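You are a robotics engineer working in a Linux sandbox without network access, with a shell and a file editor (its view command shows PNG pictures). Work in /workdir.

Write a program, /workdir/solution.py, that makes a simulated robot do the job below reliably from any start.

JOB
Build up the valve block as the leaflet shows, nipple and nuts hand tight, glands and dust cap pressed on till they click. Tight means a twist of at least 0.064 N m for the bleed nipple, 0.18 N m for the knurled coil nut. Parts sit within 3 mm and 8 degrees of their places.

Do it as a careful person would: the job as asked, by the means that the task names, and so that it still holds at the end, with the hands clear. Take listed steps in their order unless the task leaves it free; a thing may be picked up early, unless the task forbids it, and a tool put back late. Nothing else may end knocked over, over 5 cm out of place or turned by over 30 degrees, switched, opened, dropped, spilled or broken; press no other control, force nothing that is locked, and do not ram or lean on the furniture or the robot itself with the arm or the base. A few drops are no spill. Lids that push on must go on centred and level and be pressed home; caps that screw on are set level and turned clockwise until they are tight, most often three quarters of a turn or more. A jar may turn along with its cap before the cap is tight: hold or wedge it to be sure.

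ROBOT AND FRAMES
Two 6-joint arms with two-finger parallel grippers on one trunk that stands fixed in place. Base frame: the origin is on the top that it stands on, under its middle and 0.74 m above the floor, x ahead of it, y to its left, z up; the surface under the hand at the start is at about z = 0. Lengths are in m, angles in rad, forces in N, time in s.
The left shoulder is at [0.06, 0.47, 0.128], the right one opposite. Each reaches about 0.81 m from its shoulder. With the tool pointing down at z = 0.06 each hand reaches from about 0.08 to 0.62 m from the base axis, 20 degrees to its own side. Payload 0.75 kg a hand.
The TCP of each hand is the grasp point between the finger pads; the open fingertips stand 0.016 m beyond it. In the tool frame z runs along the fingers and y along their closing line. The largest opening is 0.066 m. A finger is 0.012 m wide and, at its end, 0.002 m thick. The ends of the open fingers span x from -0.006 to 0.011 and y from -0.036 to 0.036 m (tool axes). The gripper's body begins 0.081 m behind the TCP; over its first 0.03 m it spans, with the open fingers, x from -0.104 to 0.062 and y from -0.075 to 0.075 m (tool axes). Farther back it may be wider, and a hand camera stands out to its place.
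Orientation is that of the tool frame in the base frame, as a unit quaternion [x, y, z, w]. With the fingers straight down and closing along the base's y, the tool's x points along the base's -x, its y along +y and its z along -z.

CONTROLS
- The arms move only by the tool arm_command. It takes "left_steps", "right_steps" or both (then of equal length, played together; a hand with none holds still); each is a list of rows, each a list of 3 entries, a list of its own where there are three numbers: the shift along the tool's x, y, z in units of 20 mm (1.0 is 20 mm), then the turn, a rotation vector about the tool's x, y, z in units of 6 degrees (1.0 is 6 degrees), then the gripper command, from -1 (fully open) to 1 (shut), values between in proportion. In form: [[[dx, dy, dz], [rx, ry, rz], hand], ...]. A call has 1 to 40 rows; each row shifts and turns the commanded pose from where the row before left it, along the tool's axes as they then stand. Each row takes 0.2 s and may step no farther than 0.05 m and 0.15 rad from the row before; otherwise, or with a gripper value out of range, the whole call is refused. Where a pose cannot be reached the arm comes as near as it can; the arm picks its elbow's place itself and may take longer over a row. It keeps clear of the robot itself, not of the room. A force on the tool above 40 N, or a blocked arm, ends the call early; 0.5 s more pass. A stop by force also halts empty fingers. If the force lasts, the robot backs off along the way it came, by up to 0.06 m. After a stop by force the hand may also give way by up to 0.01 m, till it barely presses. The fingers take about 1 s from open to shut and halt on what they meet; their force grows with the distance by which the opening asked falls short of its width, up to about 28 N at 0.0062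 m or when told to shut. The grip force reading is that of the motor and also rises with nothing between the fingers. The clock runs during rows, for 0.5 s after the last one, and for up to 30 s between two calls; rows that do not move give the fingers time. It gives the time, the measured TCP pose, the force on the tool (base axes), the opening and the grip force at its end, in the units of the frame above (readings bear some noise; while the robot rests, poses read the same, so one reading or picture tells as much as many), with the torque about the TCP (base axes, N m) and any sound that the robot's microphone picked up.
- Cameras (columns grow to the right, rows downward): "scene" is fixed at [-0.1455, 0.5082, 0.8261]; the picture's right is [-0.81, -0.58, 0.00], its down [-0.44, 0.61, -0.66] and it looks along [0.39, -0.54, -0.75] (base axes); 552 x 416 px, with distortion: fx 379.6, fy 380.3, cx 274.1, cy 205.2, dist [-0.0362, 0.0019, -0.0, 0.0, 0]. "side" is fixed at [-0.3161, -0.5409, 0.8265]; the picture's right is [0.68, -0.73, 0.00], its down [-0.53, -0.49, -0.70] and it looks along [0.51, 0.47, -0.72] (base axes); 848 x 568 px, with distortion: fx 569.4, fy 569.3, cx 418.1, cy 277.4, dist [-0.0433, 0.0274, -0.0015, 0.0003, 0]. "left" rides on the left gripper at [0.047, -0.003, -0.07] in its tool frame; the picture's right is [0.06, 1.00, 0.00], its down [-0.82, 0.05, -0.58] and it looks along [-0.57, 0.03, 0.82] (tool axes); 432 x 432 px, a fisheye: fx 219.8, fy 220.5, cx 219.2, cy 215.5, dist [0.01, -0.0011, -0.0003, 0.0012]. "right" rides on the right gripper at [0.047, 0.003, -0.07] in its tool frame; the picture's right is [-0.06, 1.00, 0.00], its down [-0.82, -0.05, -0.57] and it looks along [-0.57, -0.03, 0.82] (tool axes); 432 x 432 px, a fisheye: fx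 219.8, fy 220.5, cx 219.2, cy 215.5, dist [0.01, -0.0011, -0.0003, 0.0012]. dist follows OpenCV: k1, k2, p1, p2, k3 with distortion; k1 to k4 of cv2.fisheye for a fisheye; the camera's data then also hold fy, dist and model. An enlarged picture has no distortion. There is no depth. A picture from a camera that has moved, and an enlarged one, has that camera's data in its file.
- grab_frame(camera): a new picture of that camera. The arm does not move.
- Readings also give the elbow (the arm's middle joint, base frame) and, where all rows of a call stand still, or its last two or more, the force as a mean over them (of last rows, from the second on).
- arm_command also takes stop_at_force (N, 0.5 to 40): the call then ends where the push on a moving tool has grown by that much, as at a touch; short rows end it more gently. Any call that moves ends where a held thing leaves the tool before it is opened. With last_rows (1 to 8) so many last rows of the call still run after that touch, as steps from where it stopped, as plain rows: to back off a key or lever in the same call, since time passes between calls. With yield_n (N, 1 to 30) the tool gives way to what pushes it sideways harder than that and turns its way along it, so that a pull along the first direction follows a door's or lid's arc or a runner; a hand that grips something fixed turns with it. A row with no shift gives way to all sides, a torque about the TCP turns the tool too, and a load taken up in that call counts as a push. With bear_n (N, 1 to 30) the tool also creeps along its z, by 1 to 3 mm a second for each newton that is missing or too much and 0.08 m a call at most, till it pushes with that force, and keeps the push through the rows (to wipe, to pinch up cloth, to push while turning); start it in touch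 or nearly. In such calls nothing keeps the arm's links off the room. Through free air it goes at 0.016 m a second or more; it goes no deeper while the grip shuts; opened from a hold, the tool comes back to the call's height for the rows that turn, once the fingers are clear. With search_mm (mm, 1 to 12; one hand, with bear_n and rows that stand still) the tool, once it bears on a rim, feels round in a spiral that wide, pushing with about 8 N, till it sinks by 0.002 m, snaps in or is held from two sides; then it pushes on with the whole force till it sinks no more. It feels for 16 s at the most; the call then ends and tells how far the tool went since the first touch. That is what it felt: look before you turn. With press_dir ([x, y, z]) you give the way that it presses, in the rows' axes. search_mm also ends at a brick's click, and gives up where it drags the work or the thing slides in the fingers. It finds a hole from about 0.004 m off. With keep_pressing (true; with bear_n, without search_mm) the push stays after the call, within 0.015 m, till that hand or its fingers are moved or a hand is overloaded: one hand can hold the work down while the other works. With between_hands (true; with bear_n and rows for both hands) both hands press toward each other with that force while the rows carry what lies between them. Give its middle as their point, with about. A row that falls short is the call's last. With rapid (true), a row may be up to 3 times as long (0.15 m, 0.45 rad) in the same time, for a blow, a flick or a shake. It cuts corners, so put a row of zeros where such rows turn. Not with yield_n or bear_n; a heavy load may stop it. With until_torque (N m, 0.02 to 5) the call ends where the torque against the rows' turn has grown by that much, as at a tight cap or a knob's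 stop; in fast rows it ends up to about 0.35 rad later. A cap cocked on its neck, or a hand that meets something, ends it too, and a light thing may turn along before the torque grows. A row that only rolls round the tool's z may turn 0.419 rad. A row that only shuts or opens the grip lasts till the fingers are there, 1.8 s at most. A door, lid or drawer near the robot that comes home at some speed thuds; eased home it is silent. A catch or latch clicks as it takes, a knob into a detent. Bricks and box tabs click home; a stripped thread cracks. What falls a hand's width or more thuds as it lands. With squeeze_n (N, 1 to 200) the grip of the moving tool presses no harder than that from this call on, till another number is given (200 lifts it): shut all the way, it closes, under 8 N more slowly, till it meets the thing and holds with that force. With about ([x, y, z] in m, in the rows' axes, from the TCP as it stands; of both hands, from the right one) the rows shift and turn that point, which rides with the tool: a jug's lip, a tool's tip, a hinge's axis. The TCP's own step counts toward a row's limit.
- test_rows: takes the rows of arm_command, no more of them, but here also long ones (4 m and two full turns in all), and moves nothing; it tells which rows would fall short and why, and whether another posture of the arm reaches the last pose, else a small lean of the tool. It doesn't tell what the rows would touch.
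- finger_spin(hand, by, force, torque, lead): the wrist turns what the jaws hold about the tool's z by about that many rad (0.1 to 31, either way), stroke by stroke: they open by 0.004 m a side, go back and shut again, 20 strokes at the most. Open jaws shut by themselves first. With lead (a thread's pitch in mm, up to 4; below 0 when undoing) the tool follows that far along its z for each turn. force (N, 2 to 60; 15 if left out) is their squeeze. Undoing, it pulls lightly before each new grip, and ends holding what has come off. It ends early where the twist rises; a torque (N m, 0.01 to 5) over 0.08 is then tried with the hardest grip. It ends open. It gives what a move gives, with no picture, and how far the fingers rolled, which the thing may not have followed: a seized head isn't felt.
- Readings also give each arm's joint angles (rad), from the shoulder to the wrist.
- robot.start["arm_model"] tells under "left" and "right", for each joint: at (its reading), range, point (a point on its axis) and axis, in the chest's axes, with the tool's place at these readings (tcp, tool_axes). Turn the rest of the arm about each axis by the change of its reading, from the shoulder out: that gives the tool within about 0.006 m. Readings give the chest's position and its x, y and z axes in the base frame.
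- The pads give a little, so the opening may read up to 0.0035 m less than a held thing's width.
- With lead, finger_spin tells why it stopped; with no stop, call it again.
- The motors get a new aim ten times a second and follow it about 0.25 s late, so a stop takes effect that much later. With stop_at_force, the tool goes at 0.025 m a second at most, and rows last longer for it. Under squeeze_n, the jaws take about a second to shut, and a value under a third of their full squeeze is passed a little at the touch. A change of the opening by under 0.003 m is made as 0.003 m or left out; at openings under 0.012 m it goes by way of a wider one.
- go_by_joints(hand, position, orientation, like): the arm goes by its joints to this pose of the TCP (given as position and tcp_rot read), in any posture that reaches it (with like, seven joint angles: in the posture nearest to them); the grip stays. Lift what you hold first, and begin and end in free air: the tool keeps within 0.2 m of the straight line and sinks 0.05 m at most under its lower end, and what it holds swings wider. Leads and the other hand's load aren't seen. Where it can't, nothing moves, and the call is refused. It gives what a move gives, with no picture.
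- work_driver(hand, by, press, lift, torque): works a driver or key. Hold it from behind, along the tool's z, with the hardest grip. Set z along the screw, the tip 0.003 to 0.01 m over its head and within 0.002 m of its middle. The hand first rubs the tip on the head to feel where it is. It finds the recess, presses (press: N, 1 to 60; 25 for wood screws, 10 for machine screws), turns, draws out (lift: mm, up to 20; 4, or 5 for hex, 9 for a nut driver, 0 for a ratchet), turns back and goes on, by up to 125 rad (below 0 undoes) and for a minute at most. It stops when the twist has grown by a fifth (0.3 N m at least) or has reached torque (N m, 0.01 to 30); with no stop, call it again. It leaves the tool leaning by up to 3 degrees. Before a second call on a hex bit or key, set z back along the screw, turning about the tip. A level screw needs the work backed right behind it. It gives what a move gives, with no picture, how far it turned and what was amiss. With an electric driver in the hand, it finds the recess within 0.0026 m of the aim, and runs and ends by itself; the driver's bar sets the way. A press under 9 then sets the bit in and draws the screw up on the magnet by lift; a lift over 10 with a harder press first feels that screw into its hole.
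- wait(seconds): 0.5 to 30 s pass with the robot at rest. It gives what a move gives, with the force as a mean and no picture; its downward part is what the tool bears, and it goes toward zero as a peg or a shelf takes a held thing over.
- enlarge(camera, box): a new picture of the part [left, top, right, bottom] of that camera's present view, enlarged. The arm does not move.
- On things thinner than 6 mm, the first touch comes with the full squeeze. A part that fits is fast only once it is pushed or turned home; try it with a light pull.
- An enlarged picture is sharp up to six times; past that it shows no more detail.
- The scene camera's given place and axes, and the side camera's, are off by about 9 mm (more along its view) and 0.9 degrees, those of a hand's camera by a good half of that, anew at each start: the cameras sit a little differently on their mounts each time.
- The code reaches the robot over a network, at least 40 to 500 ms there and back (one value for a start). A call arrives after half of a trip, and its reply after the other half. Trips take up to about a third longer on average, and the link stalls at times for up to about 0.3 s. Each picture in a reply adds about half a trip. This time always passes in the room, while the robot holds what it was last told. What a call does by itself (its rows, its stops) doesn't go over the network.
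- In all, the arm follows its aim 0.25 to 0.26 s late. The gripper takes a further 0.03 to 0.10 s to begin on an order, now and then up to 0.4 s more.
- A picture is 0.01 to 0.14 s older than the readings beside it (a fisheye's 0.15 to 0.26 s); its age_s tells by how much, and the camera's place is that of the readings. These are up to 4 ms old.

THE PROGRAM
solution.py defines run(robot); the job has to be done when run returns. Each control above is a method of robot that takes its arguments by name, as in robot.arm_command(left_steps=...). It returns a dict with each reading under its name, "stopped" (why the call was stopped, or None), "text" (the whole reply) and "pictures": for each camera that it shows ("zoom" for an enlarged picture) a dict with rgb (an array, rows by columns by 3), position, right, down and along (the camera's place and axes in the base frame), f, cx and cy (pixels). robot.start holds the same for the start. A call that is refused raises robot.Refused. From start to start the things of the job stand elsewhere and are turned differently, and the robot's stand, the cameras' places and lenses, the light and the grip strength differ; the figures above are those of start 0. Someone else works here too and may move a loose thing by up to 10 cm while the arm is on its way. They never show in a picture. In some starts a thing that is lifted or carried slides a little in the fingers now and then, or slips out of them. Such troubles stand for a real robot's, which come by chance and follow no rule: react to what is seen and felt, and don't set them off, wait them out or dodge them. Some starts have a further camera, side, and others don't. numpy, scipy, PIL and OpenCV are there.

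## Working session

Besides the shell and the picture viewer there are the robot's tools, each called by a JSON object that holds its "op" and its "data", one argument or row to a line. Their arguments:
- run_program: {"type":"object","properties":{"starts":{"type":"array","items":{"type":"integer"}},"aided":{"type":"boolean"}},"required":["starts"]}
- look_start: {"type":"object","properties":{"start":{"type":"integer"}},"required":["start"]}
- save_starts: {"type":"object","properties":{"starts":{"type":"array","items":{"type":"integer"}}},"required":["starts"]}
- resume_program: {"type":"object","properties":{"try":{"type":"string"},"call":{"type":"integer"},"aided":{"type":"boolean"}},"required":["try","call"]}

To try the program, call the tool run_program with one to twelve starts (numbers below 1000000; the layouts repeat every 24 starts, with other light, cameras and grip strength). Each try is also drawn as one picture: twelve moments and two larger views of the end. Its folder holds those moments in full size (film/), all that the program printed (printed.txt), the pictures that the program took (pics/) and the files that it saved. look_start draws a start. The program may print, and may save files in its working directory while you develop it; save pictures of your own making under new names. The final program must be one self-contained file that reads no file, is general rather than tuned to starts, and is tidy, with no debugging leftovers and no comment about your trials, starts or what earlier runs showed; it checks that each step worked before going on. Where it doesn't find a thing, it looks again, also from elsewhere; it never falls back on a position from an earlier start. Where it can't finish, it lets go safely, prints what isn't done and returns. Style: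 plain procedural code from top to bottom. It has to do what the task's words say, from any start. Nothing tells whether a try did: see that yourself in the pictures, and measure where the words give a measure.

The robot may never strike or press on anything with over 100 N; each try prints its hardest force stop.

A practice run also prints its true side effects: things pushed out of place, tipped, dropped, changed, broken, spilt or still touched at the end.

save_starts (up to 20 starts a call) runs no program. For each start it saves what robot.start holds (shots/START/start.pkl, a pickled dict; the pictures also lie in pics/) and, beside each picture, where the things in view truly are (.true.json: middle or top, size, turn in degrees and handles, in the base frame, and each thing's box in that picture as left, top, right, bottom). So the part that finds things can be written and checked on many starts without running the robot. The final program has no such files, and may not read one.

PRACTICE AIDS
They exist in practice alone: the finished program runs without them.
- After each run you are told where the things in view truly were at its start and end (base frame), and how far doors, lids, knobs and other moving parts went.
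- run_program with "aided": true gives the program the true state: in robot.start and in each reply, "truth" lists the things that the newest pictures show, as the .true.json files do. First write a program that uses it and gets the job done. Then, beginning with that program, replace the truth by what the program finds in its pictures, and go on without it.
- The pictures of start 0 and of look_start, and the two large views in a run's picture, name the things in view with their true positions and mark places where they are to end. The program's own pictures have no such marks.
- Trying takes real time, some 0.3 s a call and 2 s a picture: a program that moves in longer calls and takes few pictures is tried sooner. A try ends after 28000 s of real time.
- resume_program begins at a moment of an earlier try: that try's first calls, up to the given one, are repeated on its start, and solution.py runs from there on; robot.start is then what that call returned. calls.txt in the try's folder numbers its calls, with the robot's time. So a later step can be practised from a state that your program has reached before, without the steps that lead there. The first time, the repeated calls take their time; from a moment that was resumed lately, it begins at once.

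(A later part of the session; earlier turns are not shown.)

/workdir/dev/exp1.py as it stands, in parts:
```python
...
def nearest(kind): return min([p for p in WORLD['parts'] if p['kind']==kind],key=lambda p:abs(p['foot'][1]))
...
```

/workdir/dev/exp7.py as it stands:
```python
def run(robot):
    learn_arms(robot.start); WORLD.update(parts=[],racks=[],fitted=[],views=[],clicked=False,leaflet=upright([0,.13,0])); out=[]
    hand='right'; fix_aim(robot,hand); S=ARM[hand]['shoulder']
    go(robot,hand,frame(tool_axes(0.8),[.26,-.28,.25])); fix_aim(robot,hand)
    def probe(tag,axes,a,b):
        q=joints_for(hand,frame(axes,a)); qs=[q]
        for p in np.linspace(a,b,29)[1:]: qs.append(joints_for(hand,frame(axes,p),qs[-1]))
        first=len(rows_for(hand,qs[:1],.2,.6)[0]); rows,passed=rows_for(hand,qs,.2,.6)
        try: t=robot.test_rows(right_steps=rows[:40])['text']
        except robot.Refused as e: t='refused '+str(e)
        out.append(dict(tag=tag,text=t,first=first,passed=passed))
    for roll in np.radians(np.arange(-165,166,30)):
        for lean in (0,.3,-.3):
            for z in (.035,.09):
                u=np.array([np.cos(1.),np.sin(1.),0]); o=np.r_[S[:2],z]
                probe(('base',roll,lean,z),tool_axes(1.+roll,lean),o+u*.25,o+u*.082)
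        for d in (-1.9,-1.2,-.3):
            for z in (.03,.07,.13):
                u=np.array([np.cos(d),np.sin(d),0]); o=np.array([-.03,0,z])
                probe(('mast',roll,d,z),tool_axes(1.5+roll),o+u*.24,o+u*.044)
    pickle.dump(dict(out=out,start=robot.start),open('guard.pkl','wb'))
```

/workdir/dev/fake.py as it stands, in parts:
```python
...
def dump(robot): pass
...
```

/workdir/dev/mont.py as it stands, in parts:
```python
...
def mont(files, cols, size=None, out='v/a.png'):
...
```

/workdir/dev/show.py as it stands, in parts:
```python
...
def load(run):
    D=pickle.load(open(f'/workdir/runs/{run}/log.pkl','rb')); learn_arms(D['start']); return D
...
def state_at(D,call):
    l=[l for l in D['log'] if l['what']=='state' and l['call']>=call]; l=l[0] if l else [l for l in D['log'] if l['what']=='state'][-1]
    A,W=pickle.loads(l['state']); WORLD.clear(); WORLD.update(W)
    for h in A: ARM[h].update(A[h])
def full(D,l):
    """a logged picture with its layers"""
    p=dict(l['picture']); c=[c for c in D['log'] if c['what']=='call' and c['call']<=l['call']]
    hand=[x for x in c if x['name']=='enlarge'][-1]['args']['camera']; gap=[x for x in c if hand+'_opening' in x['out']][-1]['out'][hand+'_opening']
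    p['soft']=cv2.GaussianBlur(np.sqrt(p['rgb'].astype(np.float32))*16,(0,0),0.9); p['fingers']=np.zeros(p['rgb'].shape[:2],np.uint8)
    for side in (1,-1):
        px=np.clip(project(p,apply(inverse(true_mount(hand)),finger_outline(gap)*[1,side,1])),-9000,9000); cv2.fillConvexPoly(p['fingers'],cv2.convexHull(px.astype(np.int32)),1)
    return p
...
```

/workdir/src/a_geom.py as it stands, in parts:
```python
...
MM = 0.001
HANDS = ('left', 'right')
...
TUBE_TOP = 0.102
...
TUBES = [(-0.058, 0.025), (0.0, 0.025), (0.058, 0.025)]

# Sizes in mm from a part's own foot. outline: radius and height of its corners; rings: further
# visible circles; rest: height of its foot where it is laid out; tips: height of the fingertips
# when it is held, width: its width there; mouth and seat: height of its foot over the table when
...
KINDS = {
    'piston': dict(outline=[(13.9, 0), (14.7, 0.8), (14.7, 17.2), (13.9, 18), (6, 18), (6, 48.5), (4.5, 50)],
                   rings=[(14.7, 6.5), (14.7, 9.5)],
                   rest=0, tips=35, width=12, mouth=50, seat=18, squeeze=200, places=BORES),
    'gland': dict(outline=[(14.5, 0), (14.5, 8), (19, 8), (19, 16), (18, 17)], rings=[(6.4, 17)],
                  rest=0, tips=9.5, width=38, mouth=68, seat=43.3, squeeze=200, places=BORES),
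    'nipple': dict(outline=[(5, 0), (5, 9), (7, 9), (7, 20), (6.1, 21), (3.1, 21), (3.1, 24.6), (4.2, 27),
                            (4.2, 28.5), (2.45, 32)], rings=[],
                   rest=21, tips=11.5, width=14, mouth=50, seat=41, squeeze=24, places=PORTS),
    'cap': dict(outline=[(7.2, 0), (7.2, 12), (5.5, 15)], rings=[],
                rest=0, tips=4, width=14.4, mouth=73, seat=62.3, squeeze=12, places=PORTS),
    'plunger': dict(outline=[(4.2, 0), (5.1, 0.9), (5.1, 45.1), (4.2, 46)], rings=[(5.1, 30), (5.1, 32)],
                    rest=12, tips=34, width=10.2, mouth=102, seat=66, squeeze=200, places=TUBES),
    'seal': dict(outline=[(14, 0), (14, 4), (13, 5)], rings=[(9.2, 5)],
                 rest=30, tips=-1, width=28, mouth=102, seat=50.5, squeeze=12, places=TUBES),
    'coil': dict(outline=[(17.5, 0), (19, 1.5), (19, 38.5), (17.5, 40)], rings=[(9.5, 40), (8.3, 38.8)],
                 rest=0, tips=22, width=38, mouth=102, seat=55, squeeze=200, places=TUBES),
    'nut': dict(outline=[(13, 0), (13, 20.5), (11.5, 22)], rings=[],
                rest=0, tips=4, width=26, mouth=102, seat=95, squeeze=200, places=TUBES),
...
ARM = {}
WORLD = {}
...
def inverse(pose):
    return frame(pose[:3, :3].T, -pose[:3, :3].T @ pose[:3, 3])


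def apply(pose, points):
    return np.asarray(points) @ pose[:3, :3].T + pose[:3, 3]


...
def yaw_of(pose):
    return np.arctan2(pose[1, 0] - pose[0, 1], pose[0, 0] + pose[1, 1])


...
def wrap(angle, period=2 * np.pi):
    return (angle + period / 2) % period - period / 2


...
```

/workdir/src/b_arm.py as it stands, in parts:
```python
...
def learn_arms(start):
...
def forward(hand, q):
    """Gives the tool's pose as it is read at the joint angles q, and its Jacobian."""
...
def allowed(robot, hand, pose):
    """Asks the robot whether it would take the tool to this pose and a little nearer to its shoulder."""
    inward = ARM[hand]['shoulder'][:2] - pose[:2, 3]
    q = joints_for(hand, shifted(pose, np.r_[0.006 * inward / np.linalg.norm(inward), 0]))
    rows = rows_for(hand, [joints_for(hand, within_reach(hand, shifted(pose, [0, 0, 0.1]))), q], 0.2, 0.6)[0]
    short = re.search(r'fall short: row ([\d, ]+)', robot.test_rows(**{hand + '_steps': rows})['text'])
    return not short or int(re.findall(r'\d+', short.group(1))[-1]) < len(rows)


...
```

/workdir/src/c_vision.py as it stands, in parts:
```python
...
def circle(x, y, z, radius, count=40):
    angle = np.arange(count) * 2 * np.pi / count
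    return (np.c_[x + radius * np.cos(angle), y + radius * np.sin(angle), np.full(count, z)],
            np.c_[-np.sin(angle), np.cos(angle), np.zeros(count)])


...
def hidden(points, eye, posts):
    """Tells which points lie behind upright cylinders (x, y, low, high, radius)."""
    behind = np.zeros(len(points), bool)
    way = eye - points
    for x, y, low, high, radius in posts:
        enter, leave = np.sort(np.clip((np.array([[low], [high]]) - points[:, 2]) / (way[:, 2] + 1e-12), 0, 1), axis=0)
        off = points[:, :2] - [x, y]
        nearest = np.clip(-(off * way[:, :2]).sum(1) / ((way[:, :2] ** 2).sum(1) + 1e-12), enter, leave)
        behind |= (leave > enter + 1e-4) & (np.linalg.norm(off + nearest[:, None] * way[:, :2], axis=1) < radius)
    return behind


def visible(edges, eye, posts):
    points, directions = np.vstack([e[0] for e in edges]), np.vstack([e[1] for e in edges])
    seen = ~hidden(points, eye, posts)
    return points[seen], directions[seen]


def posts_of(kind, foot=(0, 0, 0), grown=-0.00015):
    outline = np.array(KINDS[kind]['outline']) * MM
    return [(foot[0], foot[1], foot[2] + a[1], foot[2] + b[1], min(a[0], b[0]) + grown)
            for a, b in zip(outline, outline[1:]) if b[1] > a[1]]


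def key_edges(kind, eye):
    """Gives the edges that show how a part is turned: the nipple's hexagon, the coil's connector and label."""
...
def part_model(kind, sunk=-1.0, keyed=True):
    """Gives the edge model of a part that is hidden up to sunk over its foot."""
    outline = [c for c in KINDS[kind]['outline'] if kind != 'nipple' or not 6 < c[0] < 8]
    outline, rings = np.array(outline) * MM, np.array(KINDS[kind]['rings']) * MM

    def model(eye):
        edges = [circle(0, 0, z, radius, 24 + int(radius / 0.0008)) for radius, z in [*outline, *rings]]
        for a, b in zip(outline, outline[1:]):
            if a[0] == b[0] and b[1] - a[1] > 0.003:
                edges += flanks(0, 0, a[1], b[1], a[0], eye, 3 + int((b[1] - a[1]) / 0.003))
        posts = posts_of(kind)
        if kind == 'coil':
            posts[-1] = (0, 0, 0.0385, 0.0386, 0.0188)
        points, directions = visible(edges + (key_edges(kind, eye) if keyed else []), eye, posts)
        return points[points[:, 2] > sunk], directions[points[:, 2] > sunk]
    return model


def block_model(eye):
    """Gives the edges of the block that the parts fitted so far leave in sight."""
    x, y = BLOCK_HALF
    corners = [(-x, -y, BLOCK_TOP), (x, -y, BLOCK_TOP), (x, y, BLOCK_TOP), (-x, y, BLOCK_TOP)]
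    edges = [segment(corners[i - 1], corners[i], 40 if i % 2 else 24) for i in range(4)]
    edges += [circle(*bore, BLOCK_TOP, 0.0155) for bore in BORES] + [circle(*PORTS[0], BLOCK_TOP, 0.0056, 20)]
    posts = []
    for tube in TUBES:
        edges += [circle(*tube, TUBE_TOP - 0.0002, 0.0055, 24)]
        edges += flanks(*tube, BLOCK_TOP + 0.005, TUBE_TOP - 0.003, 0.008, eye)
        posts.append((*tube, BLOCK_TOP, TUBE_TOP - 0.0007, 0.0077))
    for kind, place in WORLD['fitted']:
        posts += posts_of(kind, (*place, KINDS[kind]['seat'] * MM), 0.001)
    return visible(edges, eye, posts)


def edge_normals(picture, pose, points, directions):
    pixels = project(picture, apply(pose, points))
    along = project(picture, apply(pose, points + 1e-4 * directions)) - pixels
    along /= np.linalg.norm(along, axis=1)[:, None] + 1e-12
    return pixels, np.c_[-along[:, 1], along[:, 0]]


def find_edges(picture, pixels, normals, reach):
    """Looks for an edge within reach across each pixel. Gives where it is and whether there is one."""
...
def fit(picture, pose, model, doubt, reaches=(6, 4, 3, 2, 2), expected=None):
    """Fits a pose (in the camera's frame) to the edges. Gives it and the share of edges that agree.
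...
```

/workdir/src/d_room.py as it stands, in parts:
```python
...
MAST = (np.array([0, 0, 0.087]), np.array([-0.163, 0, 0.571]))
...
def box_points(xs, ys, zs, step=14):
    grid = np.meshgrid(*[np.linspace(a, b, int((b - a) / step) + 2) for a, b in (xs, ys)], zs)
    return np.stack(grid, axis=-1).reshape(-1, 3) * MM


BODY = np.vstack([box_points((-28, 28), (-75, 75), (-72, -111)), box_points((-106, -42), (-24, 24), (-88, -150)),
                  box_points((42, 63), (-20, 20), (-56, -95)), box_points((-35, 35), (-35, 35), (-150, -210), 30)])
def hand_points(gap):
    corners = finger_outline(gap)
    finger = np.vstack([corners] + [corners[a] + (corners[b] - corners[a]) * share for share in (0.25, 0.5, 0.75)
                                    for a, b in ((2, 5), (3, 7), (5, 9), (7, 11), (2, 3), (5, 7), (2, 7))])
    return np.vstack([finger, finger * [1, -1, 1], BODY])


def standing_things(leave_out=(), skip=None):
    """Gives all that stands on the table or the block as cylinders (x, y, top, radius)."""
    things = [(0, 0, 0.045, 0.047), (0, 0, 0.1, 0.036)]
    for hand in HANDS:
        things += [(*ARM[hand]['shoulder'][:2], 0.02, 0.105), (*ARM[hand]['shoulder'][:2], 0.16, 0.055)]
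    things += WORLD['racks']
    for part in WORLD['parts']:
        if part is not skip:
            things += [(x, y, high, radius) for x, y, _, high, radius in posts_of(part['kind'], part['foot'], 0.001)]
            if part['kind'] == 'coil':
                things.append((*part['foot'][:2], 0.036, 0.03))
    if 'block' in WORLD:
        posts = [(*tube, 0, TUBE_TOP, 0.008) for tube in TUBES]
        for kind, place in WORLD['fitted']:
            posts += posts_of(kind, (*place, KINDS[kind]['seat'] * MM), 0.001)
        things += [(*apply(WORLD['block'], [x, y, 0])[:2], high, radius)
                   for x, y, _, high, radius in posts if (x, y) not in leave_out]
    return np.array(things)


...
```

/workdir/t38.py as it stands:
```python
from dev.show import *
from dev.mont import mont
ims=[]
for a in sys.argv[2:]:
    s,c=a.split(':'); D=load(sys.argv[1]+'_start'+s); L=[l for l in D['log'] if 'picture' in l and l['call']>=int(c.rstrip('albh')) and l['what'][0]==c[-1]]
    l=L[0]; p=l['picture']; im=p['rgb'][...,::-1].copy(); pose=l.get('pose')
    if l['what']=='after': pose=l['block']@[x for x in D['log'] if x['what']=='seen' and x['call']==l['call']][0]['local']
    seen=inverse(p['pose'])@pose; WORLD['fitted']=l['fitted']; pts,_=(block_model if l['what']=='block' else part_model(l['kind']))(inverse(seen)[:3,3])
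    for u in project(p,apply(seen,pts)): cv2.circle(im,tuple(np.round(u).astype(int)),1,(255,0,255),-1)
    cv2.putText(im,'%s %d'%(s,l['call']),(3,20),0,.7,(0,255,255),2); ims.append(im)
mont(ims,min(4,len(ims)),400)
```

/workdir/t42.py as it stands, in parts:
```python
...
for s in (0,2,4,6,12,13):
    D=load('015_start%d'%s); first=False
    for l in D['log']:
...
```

{"op": "run_program", "data": {
  "starts": [0],
  "aided": true
}}

```text
start 0: the program ran to its end; ended at 19 s after 183 calls; force stops 0; side effects: none; picture: runs/016_start0/film.png
truly, at the start (base frame, m): piston middle [0.083, 0.174, 0.025], turned -103.0 degrees; piston middle [0.069, 0.245, 0.025], turned -79.0 degrees; valve plunger middle [0.283, 0.318, 0.035], turned -111.0 degrees; coil seal middle [0.295, -0.215, 0.033], turned -83.0 degrees; solenoid coil middle [0.255, -0.061, 0.02], turned -88.0 degrees; valve plunger middle [0.269, 0.281, 0.035], turned -111.0 degrees; coil seal middle [0.302, -0.27, 0.033], turned -83.0 degrees; solenoid coil middle [0.199, -0.264, 0.02], turned -93.0 degrees; valve plunger middle [0.254, 0.243, 0.035], turned -111.0 degrees; coil seal middle [0.308, -0.326, 0.033], turned -83.0 degrees; solenoid coil middle [0.14, -0.347, 0.02], turned -58.0 degrees; piston gland middle [0.115, 0.108, 0.009], turned -82.0 degrees; piston gland middle [0.141, 0.284, 0.009], turned -67.0 degrees; bleed nipple middle [0.24, 0.206, 0.037], turned -111.0 degrees; dust cap middle [0.076, 0.287, 0.008], turned -119.0 degrees; knurled coil nut middle [0.128, -0.256, 0.011], turned -117.0 degrees
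truly, at the end (base frame, m): piston middle [0.083, 0.174, 0.025], turned -103.0 degrees; piston middle [0.069, 0.245, 0.025], turned -79.0 degrees; valve plunger middle [0.283, 0.318, 0.035], turned -111.0 degrees; coil seal middle [0.295, -0.215, 0.033], turned -83.0 degrees; solenoid coil middle [0.255, -0.061, 0.02], turned -88.0 degrees; valve plunger middle [0.269, 0.281, 0.035], turned -111.0 degrees; coil seal middle [0.302, -0.27, 0.033], turned -83.0 degrees; solenoid coil middle [0.199, -0.264, 0.02], turned -93.0 degrees; valve plunger middle [0.254, 0.243, 0.035], turned -111.0 degrees; coil seal middle [0.308, -0.326, 0.033], turned -83.0 degrees; solenoid coil middle [0.14, -0.347, 0.02], turned -58.0 degrees; piston gland middle [0.115, 0.108, 0.009], turned -82.0 degrees; piston gland middle [0.141, 0.284, 0.009], turned -67.0 degrees; bleed nipple middle [0.24, 0.206, 0.037], turned -111.0 degrees; dust cap middle [0.076, 0.287, 0.008], turned -119.0 degrees; knurled coil nut middle [0.128, -0.256, 0.011], turned -117.0 degrees
```

```bash
cd /workdir; cat > t43.py <<'E'
from dev.show import *
D=pickle.load(open('runs/016_start0/guard.pkl','rb')); learn_arms(D['start']); S=ARM['right']['shoulder']; T={}; B=[]
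for o in D['out']:
    m=re.search(r'fall short: row ([\d, ]+)',o['text']); tag=o['tag']
    if not m: v='  ok' if 'reach' in o['text'] else ' ref'
    else:
        rows=[int(x) for x in re.findall(r'\d+',m.group(1))]; rows=[r for r in rows if r>=o['first']]
        if not rows: v=' ok*'
        else:
            q=o['passed'][rows[0]-1]; P=forward('right',q)[0]; c=S[:2] if tag[0]=='base' else np.array([-.03,0])
            v='%3d%s'%(np.linalg.norm(P[:2,3]-c)*1000,' ' if 'body' in o['text'] else 'j'); B.append((tag,q,'body' in o['text'],rows[0]==o['first']))
    T.setdefault((tag[0],)+tag[2:],[]).append(v)
print(' '*26,' '.join('%4d'%r for r in range(-165,166,30)))
for k,v in T.items(): print('%-26s'%str(k),' '.join(v))
pickle.dump(B,open('/tmp/B.pkl','wb'))
print({re.sub(r'[-\d., ]{3,}','#',o['text'])[:200] for o in D['out']})
E
python3 t43.py
```

```text
                           -165 -135 -105  -75  -45  -15   15   45   75  105  135  165
('base', 0, 0.035)         135  153  171  165  165  141  129  153  171  165  165  141 
('base', 0, 0.09)          105  123  141  147  141  129  111  129  147  147  135  123 
('base', 0.3, 0.035)       189  171  177  165  153  129  111  141  165  165  177  195 
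('base', 0.3, 0.09)        147  123  141  147  141  129  111  135  147  147  135  147 
('base', -0.3, 0.035)      111  141  165  165  177  159  141  171  177  165  153  123 
('base', -0.3, 0.09)       105  129  141  147  141  124  112  129  147  147  141  123 
('mast', -1.9, 0.03)        79   86   86   72  100  121   72   86   86   72   58   65 
('mast', -1.9, 0.07)        58   79   86   72   86  128   93   86   86   65   58   72 
('mast', -1.9, 0.13)        72   79   93   93   65  135  121   79   93   93   58   79 
('mast', -1.2, 0.03)       100j  86  107  107  100   86  135  100  100  107  100   72 
('mast', -1.2, 0.07)       107j  65   86   93   93   58  128  121   86   93   86   51 
('mast', -1.2, 0.13)       107j  72   72   86   86   58  107  121   65   86   86   51 
('mast', -0.3, 0.03)       121  100  100  107  128  128  121  100  142  107  121  239j
('mast', -0.3, 0.07)       100   58   86   86  107  107  100   79  128   86  107  239j
('mast', -0.3, 0.13)        79    ok  65   58   79   79   79   44  107   79   79  239j
{'every row is in reach', 'right hand would fall short: row#(row#: joint#at its end (1 is at the shoulder); short by#m and#rad; no clear posture reaches the last pose from here; it does with the tool turned by [#] rad about the', 'right hand would fall short: row#(row 6: joint#at its end (1 is at the shoulder); short by#m and#rad; no clear posture reaches the last pose from here)', "right hand would fall short: row#(row#: the arm would meet the robot's body; short by#m and#rad; no clear posture reaches the last pose from here; it does with the tool turned by [#] rad about the bas", 'right hand would fall short: row#(row#: joint#at its end (1 is at the shoulder); short by#m and#rad; no clear posture reaches the last pose from here)', "right hand would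 fall short: row#(row#: the arm would meet the robot's body; short by#m and#rad; no clear posture reaches the last pose from here)"}
```

```bash
cd /workdir; cat > t44.py <<'E'
from dev.show import *
D=pickle.load(open('runs/016_start0/guard.pkl','rb')); learn_arms(D['start']); S=ARM['right']['shoulder']; B=pickle.load(open('/tmp/B.pkl','rb'))
G=dict(rail=box_points((-28,28),(-75,75),(-72,-111)),mount=box_points((-106,-42),(-24,24),(-88,-150)),cam=box_points((42,63),(-20,20),(-56,-95)),fing=hand_points(.066)[:-len(BODY)])
T={}
for tag,q,body,_ in B:
    if not body: continue
    P=forward('right',q)[0]; r={}
    for g,pts in G.items():
        p=apply(P,pts)
        if tag[0]=='base': d=np.hypot(*(p[:,:2]-S[:2]).T); i=d.argmin(); r[g]=(d[i]*1000,p[i,2]*1000)
        else:
            way=MAST[1]-MAST[0]; al=np.clip((p-MAST[0])@way/(way@way),-.2,1); d=np.linalg.norm(p-MAST[0]-al[:,None]*way,axis=1); i=d.argmin(); r[g]=(d[i]*1000,p[i,2]*1000)
    g=min(r,key=lambda g:r[g][0]); T.setdefault((tag[0],)+tag[2:],[]).append('%s%3d@%-3d'%(g[0],*r[g])+('' if g=='rail' or tag[0]!='base' else '(r%d)'%r['rail'][0]))
for k,v in T.items(): print('%-22s'%str(k),' '.join(v))
E
python3 t44.py
```

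```text
('base', 0, 0.035)     m 27@185(r103) m 84@185(r87) r 92@146 r 86@146 r 98@146 c 76@130(r109) c 64@130(r97) r 87@146 r 92@146 r 86@146 m 94@185(r98) m 33@185(r109)
('base', 0, 0.09)      m  4@178(r74) r 61@201 r 62@201 r 68@201 r 76@201 c 64@185(r97) c 46@185(r80) r 66@201 r 68@201 r 68@201 r 71@201 m 15@240(r91)
('base', 0.3, 0.035)   m 45@146(r123) r 77@132 r 96@95  r 93@112 r108@112 c 83@107(r120) c 65@107(r102) r 98@112 r 93@112 r 85@139 r 83@132 m 51@146(r129)
('base', 0.3, 0.09)    m 14@201(r83) r 30@187 r 62@153 r 75@167 r 98@167 c 83@162(r120) c 65@162(r102) c 92@162(r93) r 75@167 r 67@194 r 42@187 m 14@201(r83)
('base', -0.3, 0.035)  m 33@150(r102) m 80@150(r98) r 93@112 r 85@139 r 83@132 c 69@107(r95) c 51@107(r77) r 77@132 r 96@95  r 93@112 m 91@150(r108) m 45@150(r114)
('base', -0.3, 0.09)   m 27@205(r97) m 69@205(r88) r 69@167 r 67@194 r 48@187 c 33@162(r60) c 21@162(r48) r 36@187 r 67@194 r 75@167 m 80@205(r98) m 45@205(r114)
('mast', -1.9, 0.03)   c 34@124 r 11@140 r 15@140 r 18@140 m 13@117 m 14@179 m 10@179 r 11@140 r 15@140 r 18@140 c  2@124 c  8@124
('mast', -1.9, 0.07)   c 12@164 r  4@141 r 10@180 r  6@180 m 14@157 m 17@219 m  8@219 r 11@141 r 10@180 r  5@180 c  1@125 c 10@164
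('mast', -1.9, 0.13)   c  2@224 r 17@201 r 11@240 r 10@240 r 11@240 m 19@279 m  5@279 r 17@201 r 11@240 r 10@240 r  6@240 c 11@224
('mast', -0.3, 0.03)   r 25@101 c  9@85  c  7@85  c 24@85  r 25@101 r 27@101 r 25@101 m 14@117 m 16@117 m 23@117 r 19@101
('mast', -0.3, 0.07)   r 17@141 c  4@125 c  7@125 c 17@125 r 20@141 r 20@141 r 17@141 m 13@157 m 15@157 m 15@157 r 20@141
('mast', -0.3, 0.13)   r 11@201 c  6@185 c  8@185 r 19@201 r 11@201 r 11@201 m 10@217 m 14@217 m 16@217 r 19@201
('mast', -1.2, 0.03)   c 22@124 r 22@102 r 25@102 r 18@141 m 13@117 m 23@118 m  8@180 r 15@102 r 25@102 r 18@141 c  2@85 
('mast', -1.2, 0.07)   c  6@164 r 16@141 r 14@141 r 12@141 m  8@157 m 19@157 m 18@219 r 16@141 r 14@141 r  6@180 c  3@125
('mast', -1.2, 0.13)   c  7@185 f 23@148 r 11@201 r 12@201 r  9@240 m  8@217 m 18@217 m 14@279 r 11@201 r 12@201 r  6@240
```

```bash
cd /workdir/dev; python3 show.py 015_start5 v 1548 1558 | cut -c1-260; cat > r.py <<'E'
from show import *
import os
for run in sorted(os.listdir('/workdir/runs')):
    if run[:3]!='015': continue
    D=pickle.load(open(f'/workdir/runs/{run}/log.pkl','rb')); prev=None; s=[]; last=''
    for l in D['log']:
        if l['what'] not in ('call','shiver'): last=l['what']+':'+str(l.get('kind',l.get('tag','')))
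        if l['what']=='call' and l['name']=='arm_command':
            o=l['out']; h=[k for k in l['args'] if k.endswith('steps')][0][:-6]
            if 'force on' in (o['stopped'] or '') or 'blocked' in (o['stopped'] or ''): s.append('F%d %s %s'%(l['call'],last,(np.array(o[h+'_position'])*1000).round()))
            elif 'out of reach' in o['text']: s.append('R%d %s %s'%(l['call'],last,re.search(r'short by ([\d.]+)',o['text']).group(1)))
    print(run,len(s),' | '.join(s[:7]))
E
python3 r.py | cut -c1-420
```

```text
1548 1476 arm [5] [ 98.4 -42.  119.5] [-0.8  1.2  9.7] 0.04 13.7 10 
1548 enter gap=[-0.7  0.3  2.5] F=[-0.8  1.2  9.7]
1549 1477 arm [2] [ 98.4 -42.  119.6] [-1.   9.4  7. ] 0.03 13.7 9 
1549 enter gap=[-0.7  0.3  2.6] F=[-1.   9.4  7. ]
1550 1478 arm [2] [ 98.4 -42.  119.5] [-1.6 11.9 10.9] -0.02 13.8 10 
1550 enter gap=[-0.7  0.3  2.4] F=[-1.6 11.9 10.9]
1551 1480 arm [4] [ 98.3 -39.2 129.1] [-0.4 -1.5 -4. ] -0.01 13.7 10 
1552 1481 arm [3] [ 95.5 -34.7 132. ] [  1.  -11.1  -0.9] -0.03 13.7 10 
1553 1488 arm [29] [-35.8 262.5  72.3] [-0.2 -1.4  3.8] 0.02 13.7 10 
1554 1491 arm [13] [-35.  262.6  72.8] [-0.1  0.3  1.7] 0.00 8.5 10 
1555 1494 arm [13] [-33.9 262.5  71.1] [-0.7 -2.8 -1.4] 0.01 8.4 10 
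1556 1496 arm [9] [-34.6 261.7  54.4] [0.4 1.5 0.6] -0.02 7.3 21 stops so far: 1, the hardest at 50 N | stopped in row 9 (left hand): the force on the tool passed its limit at 50 N (the readings are from after the stop); the commanded pose is now the measured 
1556 trouble kind=seal why=stopped in row 9 (left hand): the force on the tool passed its limit at 50 N (the readings are from after the stop); the commanded pose is now the measured one
1556 --- trouble
1557 1497 arm [2] [-34.5 262.1  54.5] [ 0.6  2.2 -1.3] -0.01 7.2 21 stops so far: 1, the hardest at 50 N
1558 1498 arm [1] [-34.4 262.   54.5] [0.1 1.6 2.2] 0.03 19.2 0 stops so far: 1, the hardest at 50 N
015_start0 3 R728 plan:coil 0.003 | R729 plan:coil 0.007 | R730 plan:coil 0.007
015_start1 0 
015_start10 0 
015_start12 0 
015_start13 0 
015_start2 0 
015_start3 1 F923 enter: [ 43. 268.  46.]
015_start4 0 
015_start5 3 R333 plan:cap 0.005 | R334 plan:cap 0.006 | F1556 enter: [-35. 262.  54.]
015_start6 0 
015_start8 3 F1147 down: [204. -76. 102.] | F1163 down: [201. -76. 100.] | F1177 down: [202. -77. 101.]
015_start9 2 F792 down: [204. -68. 107.] | F808 down: [199. -69. 106.]
```

```bash
cd /workdir; python3 t38.py 015 5:456l 5:1593l 5:491l 10:620l 3:168l 12:188l 2:559l 3:818l
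```

```text
(no output)
```

View /workdir/v/a.png

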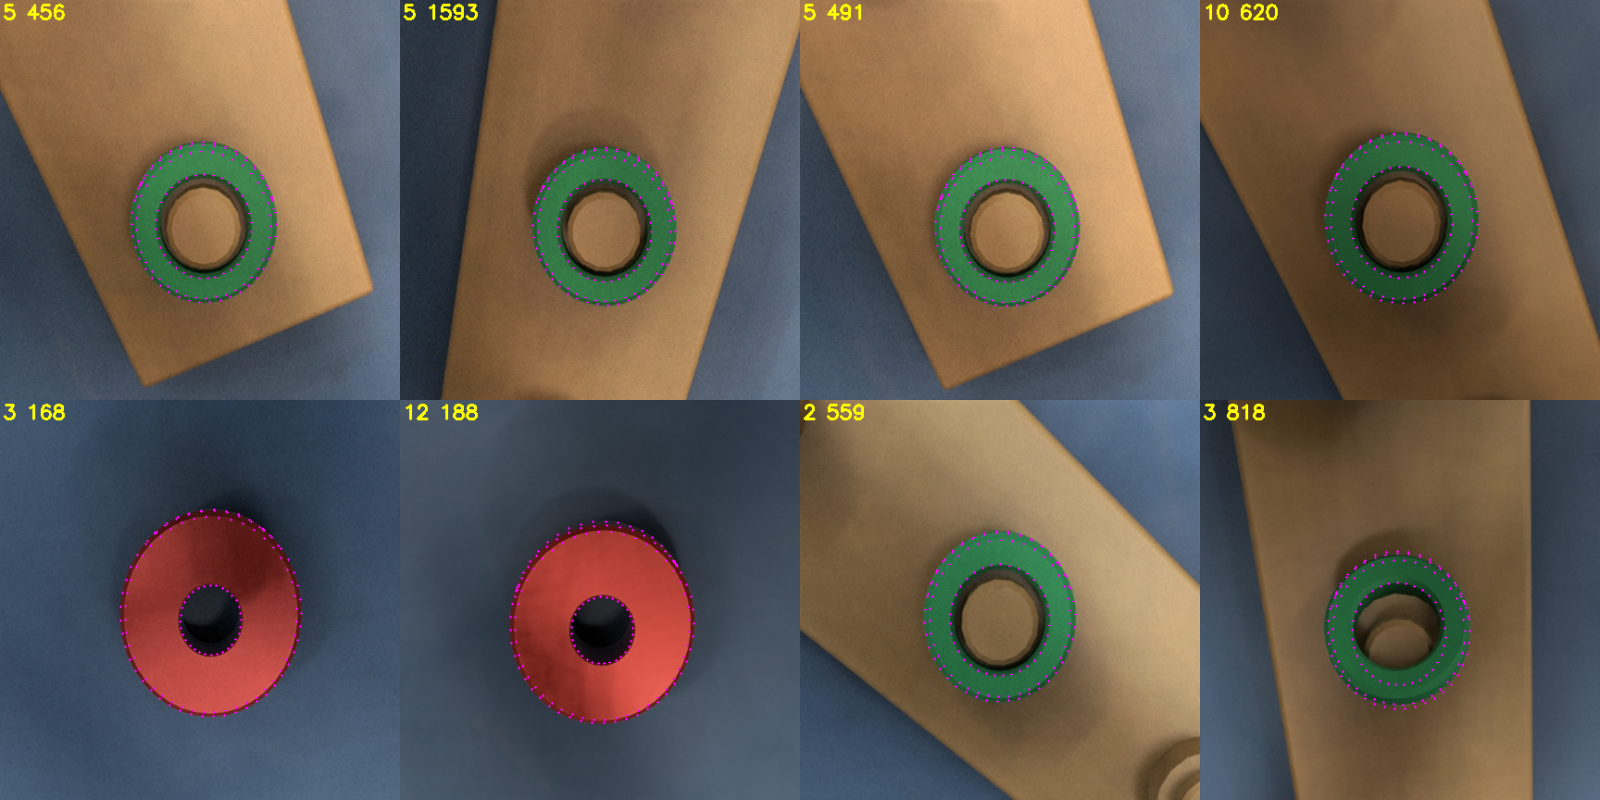

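```bash
cd /workdir; cat > t45.py <<'E'
from dev.show import *
from dev.mont import mont
ims=[]
for s,c in((5,456),(12,188),(10,620)):
    D=load('015_start%d'%s); state_at(D,c); l=[l for l in D['log'] if l['what']=='look' and l['call']>=c][0]; p=full(D,l)
    seen=inverse(p['pose'])@l['pose']; pts,d=part_model(l['kind'])(inverse(seen)[:3,3]); px,n=edge_normals(p,seen,pts,d)
    f,th=find_edges(p,px,n,4); print(s,p['rgb'].shape,p['f'],l['pose'][:3,3]*1000,th.mean(),np.percentile(((f-px)*n).sum(1)[th],[10,50,90]))
    im=cv2.resize(p['rgb'][...,::-1],None,fx=3,fy=3)
    for a,b,t in zip(px,f,th):
        cv2.circle(im,tuple((a*3+1).astype(int)),2,(255,0,255),-1)
        if t: cv2.circle(im,tuple((b*3+1).astype(int)),2,(0,255,255),-1)
    c=(px.mean(0)*3).astype(int); ims.append(im[c[1]-420:c[1]+420,c[0]-420:c[0]+420])
mont(ims,3,600)
E
python3 t45.py
```

```text
5 (432, 432, 3) 932.9 [-57.4 152.9  30. ] 0.9436619718309859 [0.4 0.9 1.6]
12 (432, 432, 3) 949.8 [ 107.2 -219.1    0.2] 1.0 [0.2 1.  1.9]
10 (432, 432, 3) 920.0 [ 353.5 -265.2   30. ] 0.9071428571428571 [0.1 0.6 1.3]
```

View /workdir/v/a.png

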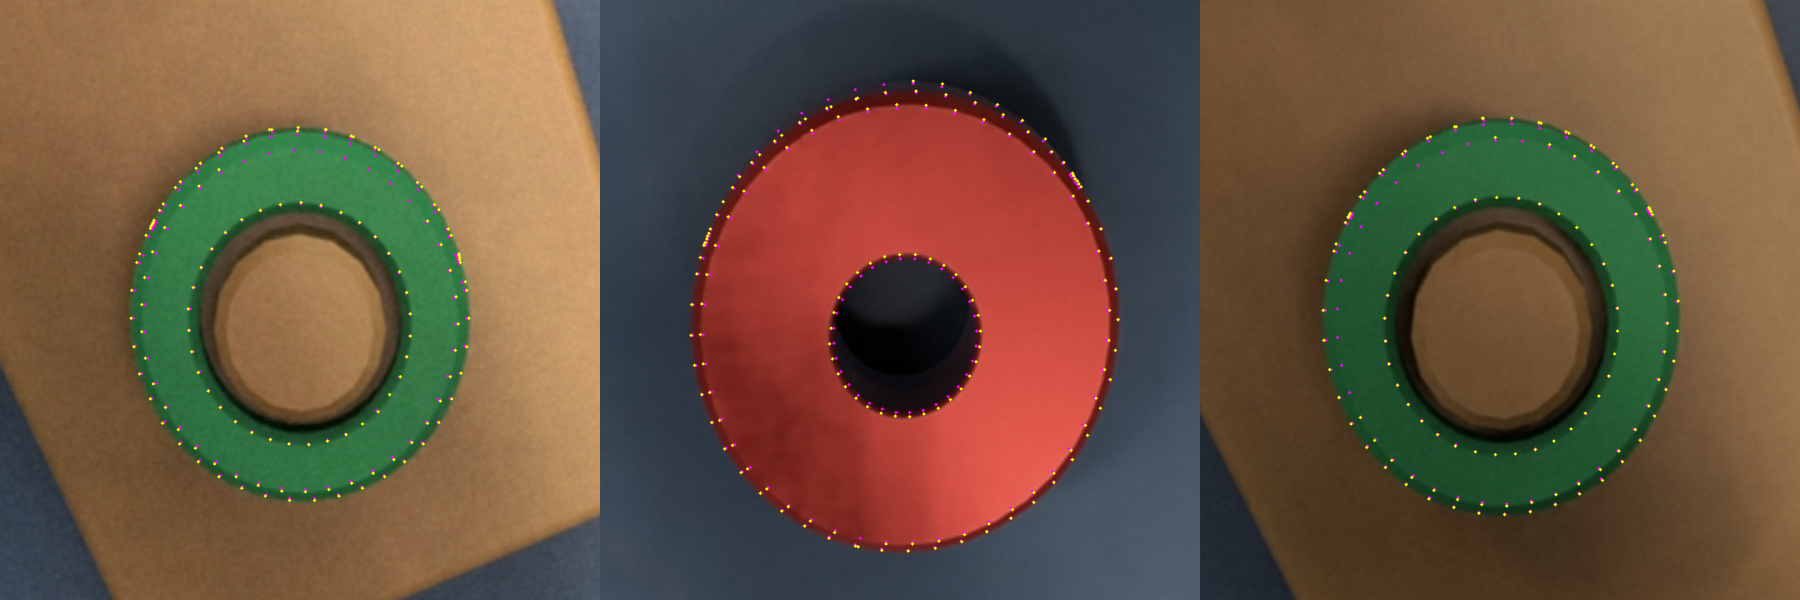

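```bash
cd /workdir; python3 - <<'E'
from dev.sub import *
sub('src/a_geom.py',"""# Sizes in mm from a part's own foot. outline: radius and height of its corners; rings: further
# visible circles; rest""","""# Sizes in mm from a part's own foot. outline and hole: radius and height of its corners; rings:
# further visible circles; rest""")
sub('src/a_geom.py',"""(19, 16), (18, 17)], rings=[(6.4, 17)],""","""(19, 16), (18, 17)], hole=[(6.5, 0), (6.5, 17)],""")
sub('src/a_geom.py',"""(2.45, 32)], rings=[],""","""(2.45, 32)],""")
sub('src/a_geom.py',"""(5.5, 15)], rings=[],""","""(5.5, 15)],""")
sub('src/a_geom.py',"""[(4.2, 0), (5.1, 0.9), (5.1, 45.1)""","""[(2.5, 0), (5.1, 4.5), (5.1, 45.1)""")
sub('src/a_geom.py',"""outline=[(14, 0), (14, 4), (13, 5)], rings=[(9.2, 5)],""","""outline=[(13, 0), (14, 1), (14, 4), (13, 5)], hole=[(9.3, 0), (8.5, 0.8), (8.5, 4.2), (9.3, 5)],""")
sub('src/a_geom.py',"""rings=[(9.5, 40), (8.3, 38.8)],""","""
                 hole=[(9.5, 0), (8.3, 1.2), (8.3, 38.8), (9.5, 40)],""")
sub('src/a_geom.py',"""(17.5, 40)], \n""","""(17.5, 40)],\n""")
sub('src/a_geom.py',"""(11.5, 22)], rings=[],""","""(11.5, 22)],""")
sub('src/c_vision.py','''    """Tells which points lie behind upright cylinders (x, y, low, high, radius)."""''','''    """Tells which points lie behind upright tubes (x, y, low, high, radius, bore)."""''')
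sub('src/c_vision.py',"for x, y, low, high, radius in posts:","for x, y, low, high, radius, bore in posts:")
sub('src/c_vision.py',"""        behind |= (leave > enter + 1e-4) & (np.linalg.norm(off + nearest[:, None] * way[:, :2], axis=1) < radius)
""","""        least, first, last = [np.linalg.norm(off + at[:, None] * way[:, :2], axis=1) for at in (nearest, enter, leave)]
        behind |= (leave > enter + 1e-4) & (least < radius) & (np.maximum(first, last) > bore)
""")
sub('src/c_vision.py',"""    return [(foot[0], foot[1], foot[2] + a[1], foot[2] + b[1], min(a[0], b[0]) + grown)
""","""    bores, heights = np.array(KINDS[kind].get('hole', [(0, 0)])).T * MM
    return [(foot[0], foot[1], foot[2] + a[1], foot[2] + b[1], min(a[0], b[0]) + grown,
             np.interp([a[1], b[1]], heights, bores).max() - grown)
""")
sub('src/c_vision.py',"""    outline, rings = np.array(outline) * MM, np.array(KINDS[kind]['rings']) * MM
""","""    outline, rings = np.array(outline) * MM, np.array(KINDS[kind].get('hole', []) + KINDS[kind].get('rings', [])) * MM
""")
sub('src/c_vision.py',"""        posts = posts_of(kind)
        if kind == 'coil':
            posts[-1] = (0, 0, 0.0385, 0.0386, 0.0188)
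        points, directions = visible(edges + (key_edges(kind, eye) if keyed else []), eye, posts)
""","""        points, directions = visible(edges + (key_edges(kind, eye) if keyed else []), eye, posts_of(kind))
""")
sub('src/c_vision.py',"TUBE_TOP - 0.0007, 0.0077))","TUBE_TOP - 0.0007, 0.0077, 0))")
sub('src/d_room.py',"for x, y, _, high, radius in posts_of(","for x, y, _, high, radius, _ in posts_of(")
sub('src/d_room.py',"posts = [(*tube, 0, TUBE_TOP, 0.008) for","posts = [(*tube, 0, TUBE_TOP, 0.008, 0) for")
sub('src/d_room.py',"for x, y, _, high, radius in posts if","for x, y, _, high, radius, _ in posts if")
E
cat > t46.py <<'E'
from dev.show import *
for s in (0,1,2,3,4,5,6,8,9,10,12,13):
    D=load('015_start%d'%s); out={}
    for l in D['log']:
        if l['what']=='look' and l['kind'] in('gland','seal','coil','piston','nut') and len(out.get(l['kind'],[]))<3:
            state_at(D,l['call']); p=full(D,l); seen=inverse(p['pose'])@l['pose']
            seen,sh=fit(p,seen,part_model(l['kind']),(.02,.02,.01,.003,.003,.15),(5,4,3,2,2)); z=(p['pose']@seen)[2,3]*1000-KINDS[l['kind']]['rest']
            out.setdefault(l['kind'],[]).append('%+.1f/%d'%(z,sh*10))
    print(s,' '.join(k[:2]+' '+' '.join(v) for k,v in out.items()),'| camz',[round(ARM[h]['error'][8]*1000,1) for h in HANDS])
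E
python3 t46.py
```

```text
0 pi +1.4/6 +2.4/8 gl +1.6/8 +1.7/9 se +0.0/6 -0.2/8 +0.3/8 co +0.7/7 +0.4/7 +0.5/7 nu -1.0/6 -1.0/6 | camz [np.float64(1.3), np.float64(-9.6)]
1 pi +2.0/7 +1.9/8 +1.7/7 gl +1.9/9 +1.0/8 se +1.0/7 +1.4/7 +1.6/8 co +1.6/7 +1.0/7 +1.6/8 nu +0.3/7 -0.8/7 | camz [np.float64(5.8), np.float64(-8.2)]
2 pi +2.1/8 +2.2/7 gl +1.9/9 +1.5/9 se +1.0/6 +1.7/8 +1.5/7 co +1.0/8 +0.9/8 +0.1/8 nu -2.1/7 -0.1/7 | camz [np.float64(-5.2), np.float64(7.3)]
3 pi +1.2/8 +1.9/7 gl +1.9/8 +1.6/8 +0.9/9 se +2.3/7 +0.1/4 +2.1/7 co +0.1/8 +2.0/8 +0.8/7 | camz [np.float64(-3.9), np.float64(3.9)]
4 pi +0.1/6 +0.8/6 gl +1.2/8 +1.7/8 se +0.1/7 -0.2/7 -0.2/7 co +0.8/7 +1.0/8 +1.2/8 nu -0.7/7 -0.3/7 -0.7/7 | camz [np.float64(5.9), np.float64(7.2)]
5 pi -0.7/8 +0.3/6 gl +0.9/8 -0.1/9 se +2.3/8 +2.4/8 +2.4/8 co -0.7/7 +1.4/8 +1.0/8 nu -0.7/7 -1.7/7 | camz [np.float64(-5.5), np.float64(6.9)]
6 pi +2.6/7 +2.6/6 gl +2.1/9 +0.7/9 +1.2/8 se -0.5/7 -0.2/7 +0.1/9 co +1.2/7 +0.8/7 +0.9/7 nu +1.1/7 +0.0/6 | camz [np.float64(2.1), np.float64(-8.2)]
8 pi +1.6/8 +1.1/8 gl +1.9/8 +1.6/8 se +0.7/6 +0.9/7 -0.1/8 co +0.9/8 +0.6/7 +1.2/7 nu -0.6/7 -2.1/7 | camz [np.float64(1.0), np.float64(5.6)]
9 pi +1.2/7 +1.2/6 gl +0.4/8 +0.9/8 se +0.1/6 +0.5/6 +1.2/8 co +0.3/7 +1.5/8 +2.1/7 nu -0.6/7 -0.4/7 | camz [np.float64(1.9), np.float64(-4.8)]
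10 pi +0.1/6 +1.9/6 gl +0.5/8 +0.7/8 se +1.3/8 +1.0/8 +1.3/8 co +0.8/8 +0.7/8 +0.9/7 nu -1.5/7 -1.2/7 | camz [np.float64(1.4), np.float64(5.8)]
12 pi +0.5/8 +0.6/8 gl +1.7/8 +1.9/8 +1.1/9 se +1.3/6 +1.0/7 +0.9/8 co +3.0/8 +1.3/8 +1.7/7 nu +0.2/6 +0.5/7 -0.2/7 | camz [np.float64(-7.9), np.float64(-3.6)]
13 pi +1.7/8 +1.8/7 +1.3/8 gl +1.4/8 +1.7/9 se -1.0/8 -0.9/8 -0.3/7 co -0.1/8 -1.0/8 +0.8/8 nu -1.3/7 -1.8/7 -2.1/7 | camz [np.float64(-1.8), np.float64(-3.5)]
```

```bash
cd /workdir/dev; cat > r.py <<'E'
from show import *
for s in (0,1,2,4,5,6,8,9,10,12,13):
    D=load('015_start%d'%s); state_at(D,100); B=WORLD['block']; hist={i:[] for i in range(3)}; nut=None
    for l in D['log']:
        if l['what']=='look' and l['kind']=='nut' and nut is None: nut=l['call']
        if l['what']=='call' and nut:
            for t in l['out'].get('truth') or []:
                if t['name']=='solenoid coil' and t['centre'][2]>.06:
                    i=int(np.argmin([np.linalg.norm(apply(B,[*p,0])[:2]-t['centre'][:2]) for p in TUBES])); y=round(np.degrees(wrap(np.radians(t['yaw'])-yaw_of(B))))
                    if not hist[i] or hist[i][-1][1]!=y: hist[i].append((l['call'],y))
    print(s,nut,hist)
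E
python3 r.py; python3 stat.py 'nut look' 015_start{0,4,12,13} | cut -c1-250
```

```text
0 793 {0: [(794, 2), (879, 1)], 1: [(794, -1), (991, -2), (994, -3)], 2: [(794, 0)]}
1 765 {0: [(766, -166)], 1: [(766, -1), (855, -2)], 2: [(766, -2), (960, -3), (970, -4)]}
2 773 {0: [(774, 1), (864, 0), (867, -1), (869, -2)], 1: [(774, -1)], 2: [(774, -1), (967, -2), (975, -3), (978, -4)]}
4 962 {0: [(963, 2), (1059, 1), (1062, 0)], 1: [(963, 2), (1161, 1)], 2: [(963, -2), (1267, -3)]}
5 1914 {0: [(1915, 0)], 1: [(1915, 0), (2017, -1), (2025, -2)], 2: [(1915, 0), (2128, -1), (2131, -2)]}
6 851 {0: [(852, 2), (940, 1), (943, 0)], 1: [(852, 2), (1050, 1), (1059, 0), (1062, -1)], 2: [(852, 175)]}
8 1188 {0: [(1189, 1), (1281, 0), (1284, -1), (1288, -2), (1289, -1)], 1: [(1189, 3), (1382, 2), (1390, 1), (1394, 0)], 2: [(1189, 2)]}
9 819 {0: [(820, 3), (905, 2), (909, 1), (918, 0)], 1: [(820, 0), (1014, -1), (1017, -2), (1024, -3), (1025, -2)], 2: [(820, 6)]}
10 919 {0: [(920, -1), (1013, -2), (1023, -3)], 1: [(920, 1)], 2: [(920, 3), (1127, 2), (1129, 1)]}
12 843 {0: [(844, 1), (925, 0), (933, -1), (936, -2), (942, -3), (950, -4)], 1: [(844, 3), (1053, 2), (1056, 1), (1059, 0)], 2: [(844, 0), (1156, -1), (1164, -2), (1169, -3)]}
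13 820 {0: [(821, 1), (878, 8), (889, 9), (890, 10), (899, 12), (940, 13), (989, 15), (1059, 14), (1065, 13), (1067, 12)], 1: [(821, 1), (1166, 0), (1174, -1)], 2: [(821, 0), (1272, -1), (1281, -2)]}
0  886 nut [793 nut look0.72 d3 r l+0.00 c0.4 dn0/-1 w24 | h0.46(1,-0,2) e0.3/-3 e0.3/-3 e0.2/-3 pull+0.2 SEEN(m1.20 c1.0 dz+4) turned 22.1 tw 0.36 SEEN(m1.16 c1.0 dz-1) 
0  999 nut [890 nut look0.68 d2 r l+0.00 c0.5 dn1/-1 w24 | h0.52(1,-1,1) e0.5/-3 pull+0.1 SEEN(m1.11 c1.0 dz+2) turned 22.6 tw 0.41 SEEN(m1.05 c1.0 dz-1) 
4 1068 nut [962 nut look0.77 d1 r l+0.00 c0.4 dn1/-1 w25 | h0.57(3,-0,1) e0.5/-3 pull+0.2 SEEN(m1.20 c1.0 dz+4) turned 22.6 tw 0.35 SEEN(m1.05 c1.0 dz+0) 
4 1172 nut [1072 nut look0.77 d1 r l+0.00 c0.5 dn1/+1 w25 | h0.52(3,-0,1) e0.5/-3 e0.6/-3 e0.6/-3 pull+0.1 SEEN(m1.18 c1.0 dz+4) turned 22.2 tw 0.39 SEEN(m1.17 c1.0 dz-0) 
4 1274 nut [1176 nut look0.76 d3 r l+0.00 c0.5 dn1/-0 w24 | h0.52(2,-0,1) e0.7/-3 e0.7/-3 e0.8/-3 pull+0.1 SEEN(m1.23 c1.0 dz+5) turned 22.1 tw 0.36 SEEN(m1.11 c1.0 dz-0) 
12  956 nut [843 nut look0.68 d1 l l+0.00 c0.4 dn1/+0 w24 | h0.58(2,0,1) e1.0/-3 pull-0.0 SEEN(m1.19 c1.0 dz+4) turned 24.3 tw 0.35 SEEN(m1.25 c1.0 dz-1) 
12 1063 nut [960 nut look0.70 d4 l l+0.00 c0.5 dn0/+1 w24 | h0.63(2,0,1) e0.3/-2 e0.3/-3 pull+0.1 SEEN(m1.20 c1.0 dz+5) turned 22.3 tw 0.36 SEEN(m1.22 c1.0 dz-0) 
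12 1179 nut [1067 nut look0.74 d3 l l+0.00 c0.5 dn1/+0 w24 | h0.57(2,-0,1) e0.3/-3 e0.3/-3 e0.3/-3 pull+0.1 SEEN(m1.20 c1.0 dz+5) turned 23.3 tw 0.30 SEEN(m1.19 c1.0 dz-1) 
13 1072 nut [820 nut look0.74 d0 r l+0.00 c0.4 dn1/-1 w24 | h0.49(1,-0,1) a! a! e2.1/-0 e2.5/-1 e2.7/-2 pull-0.0 SEEN(m1.20 c1.0 dz+5) turned 35.2 tw 0.38 SEEN(m0.98 c1.0 dz-0) 
13 1178 nut [1076 nut look0.72 d3 r l+0.00 c0.5 dn1/-0 w24 | h0.53(2,-0,1) e1.1/-3 e1.1/-3 pull+0.1 SEEN(m1.24 c1.0 dz-1) turned 22.2 tw 0.36 SEEN(m1.20 c1.0 dz-1) 
13 1287 nut [1182 nut look0.75 d1 r l+0.00 c0.5 dn2/-0 w24 | h0.45(1,-0,2) e0.7/-2 e0.7/-2 e0.7/-3 pull+0.1 SEEN(m1.09 c1.0 dz-1) turned 22.4 tw 0.31 SEEN(m1.18 c1.0 dz-2) 
```

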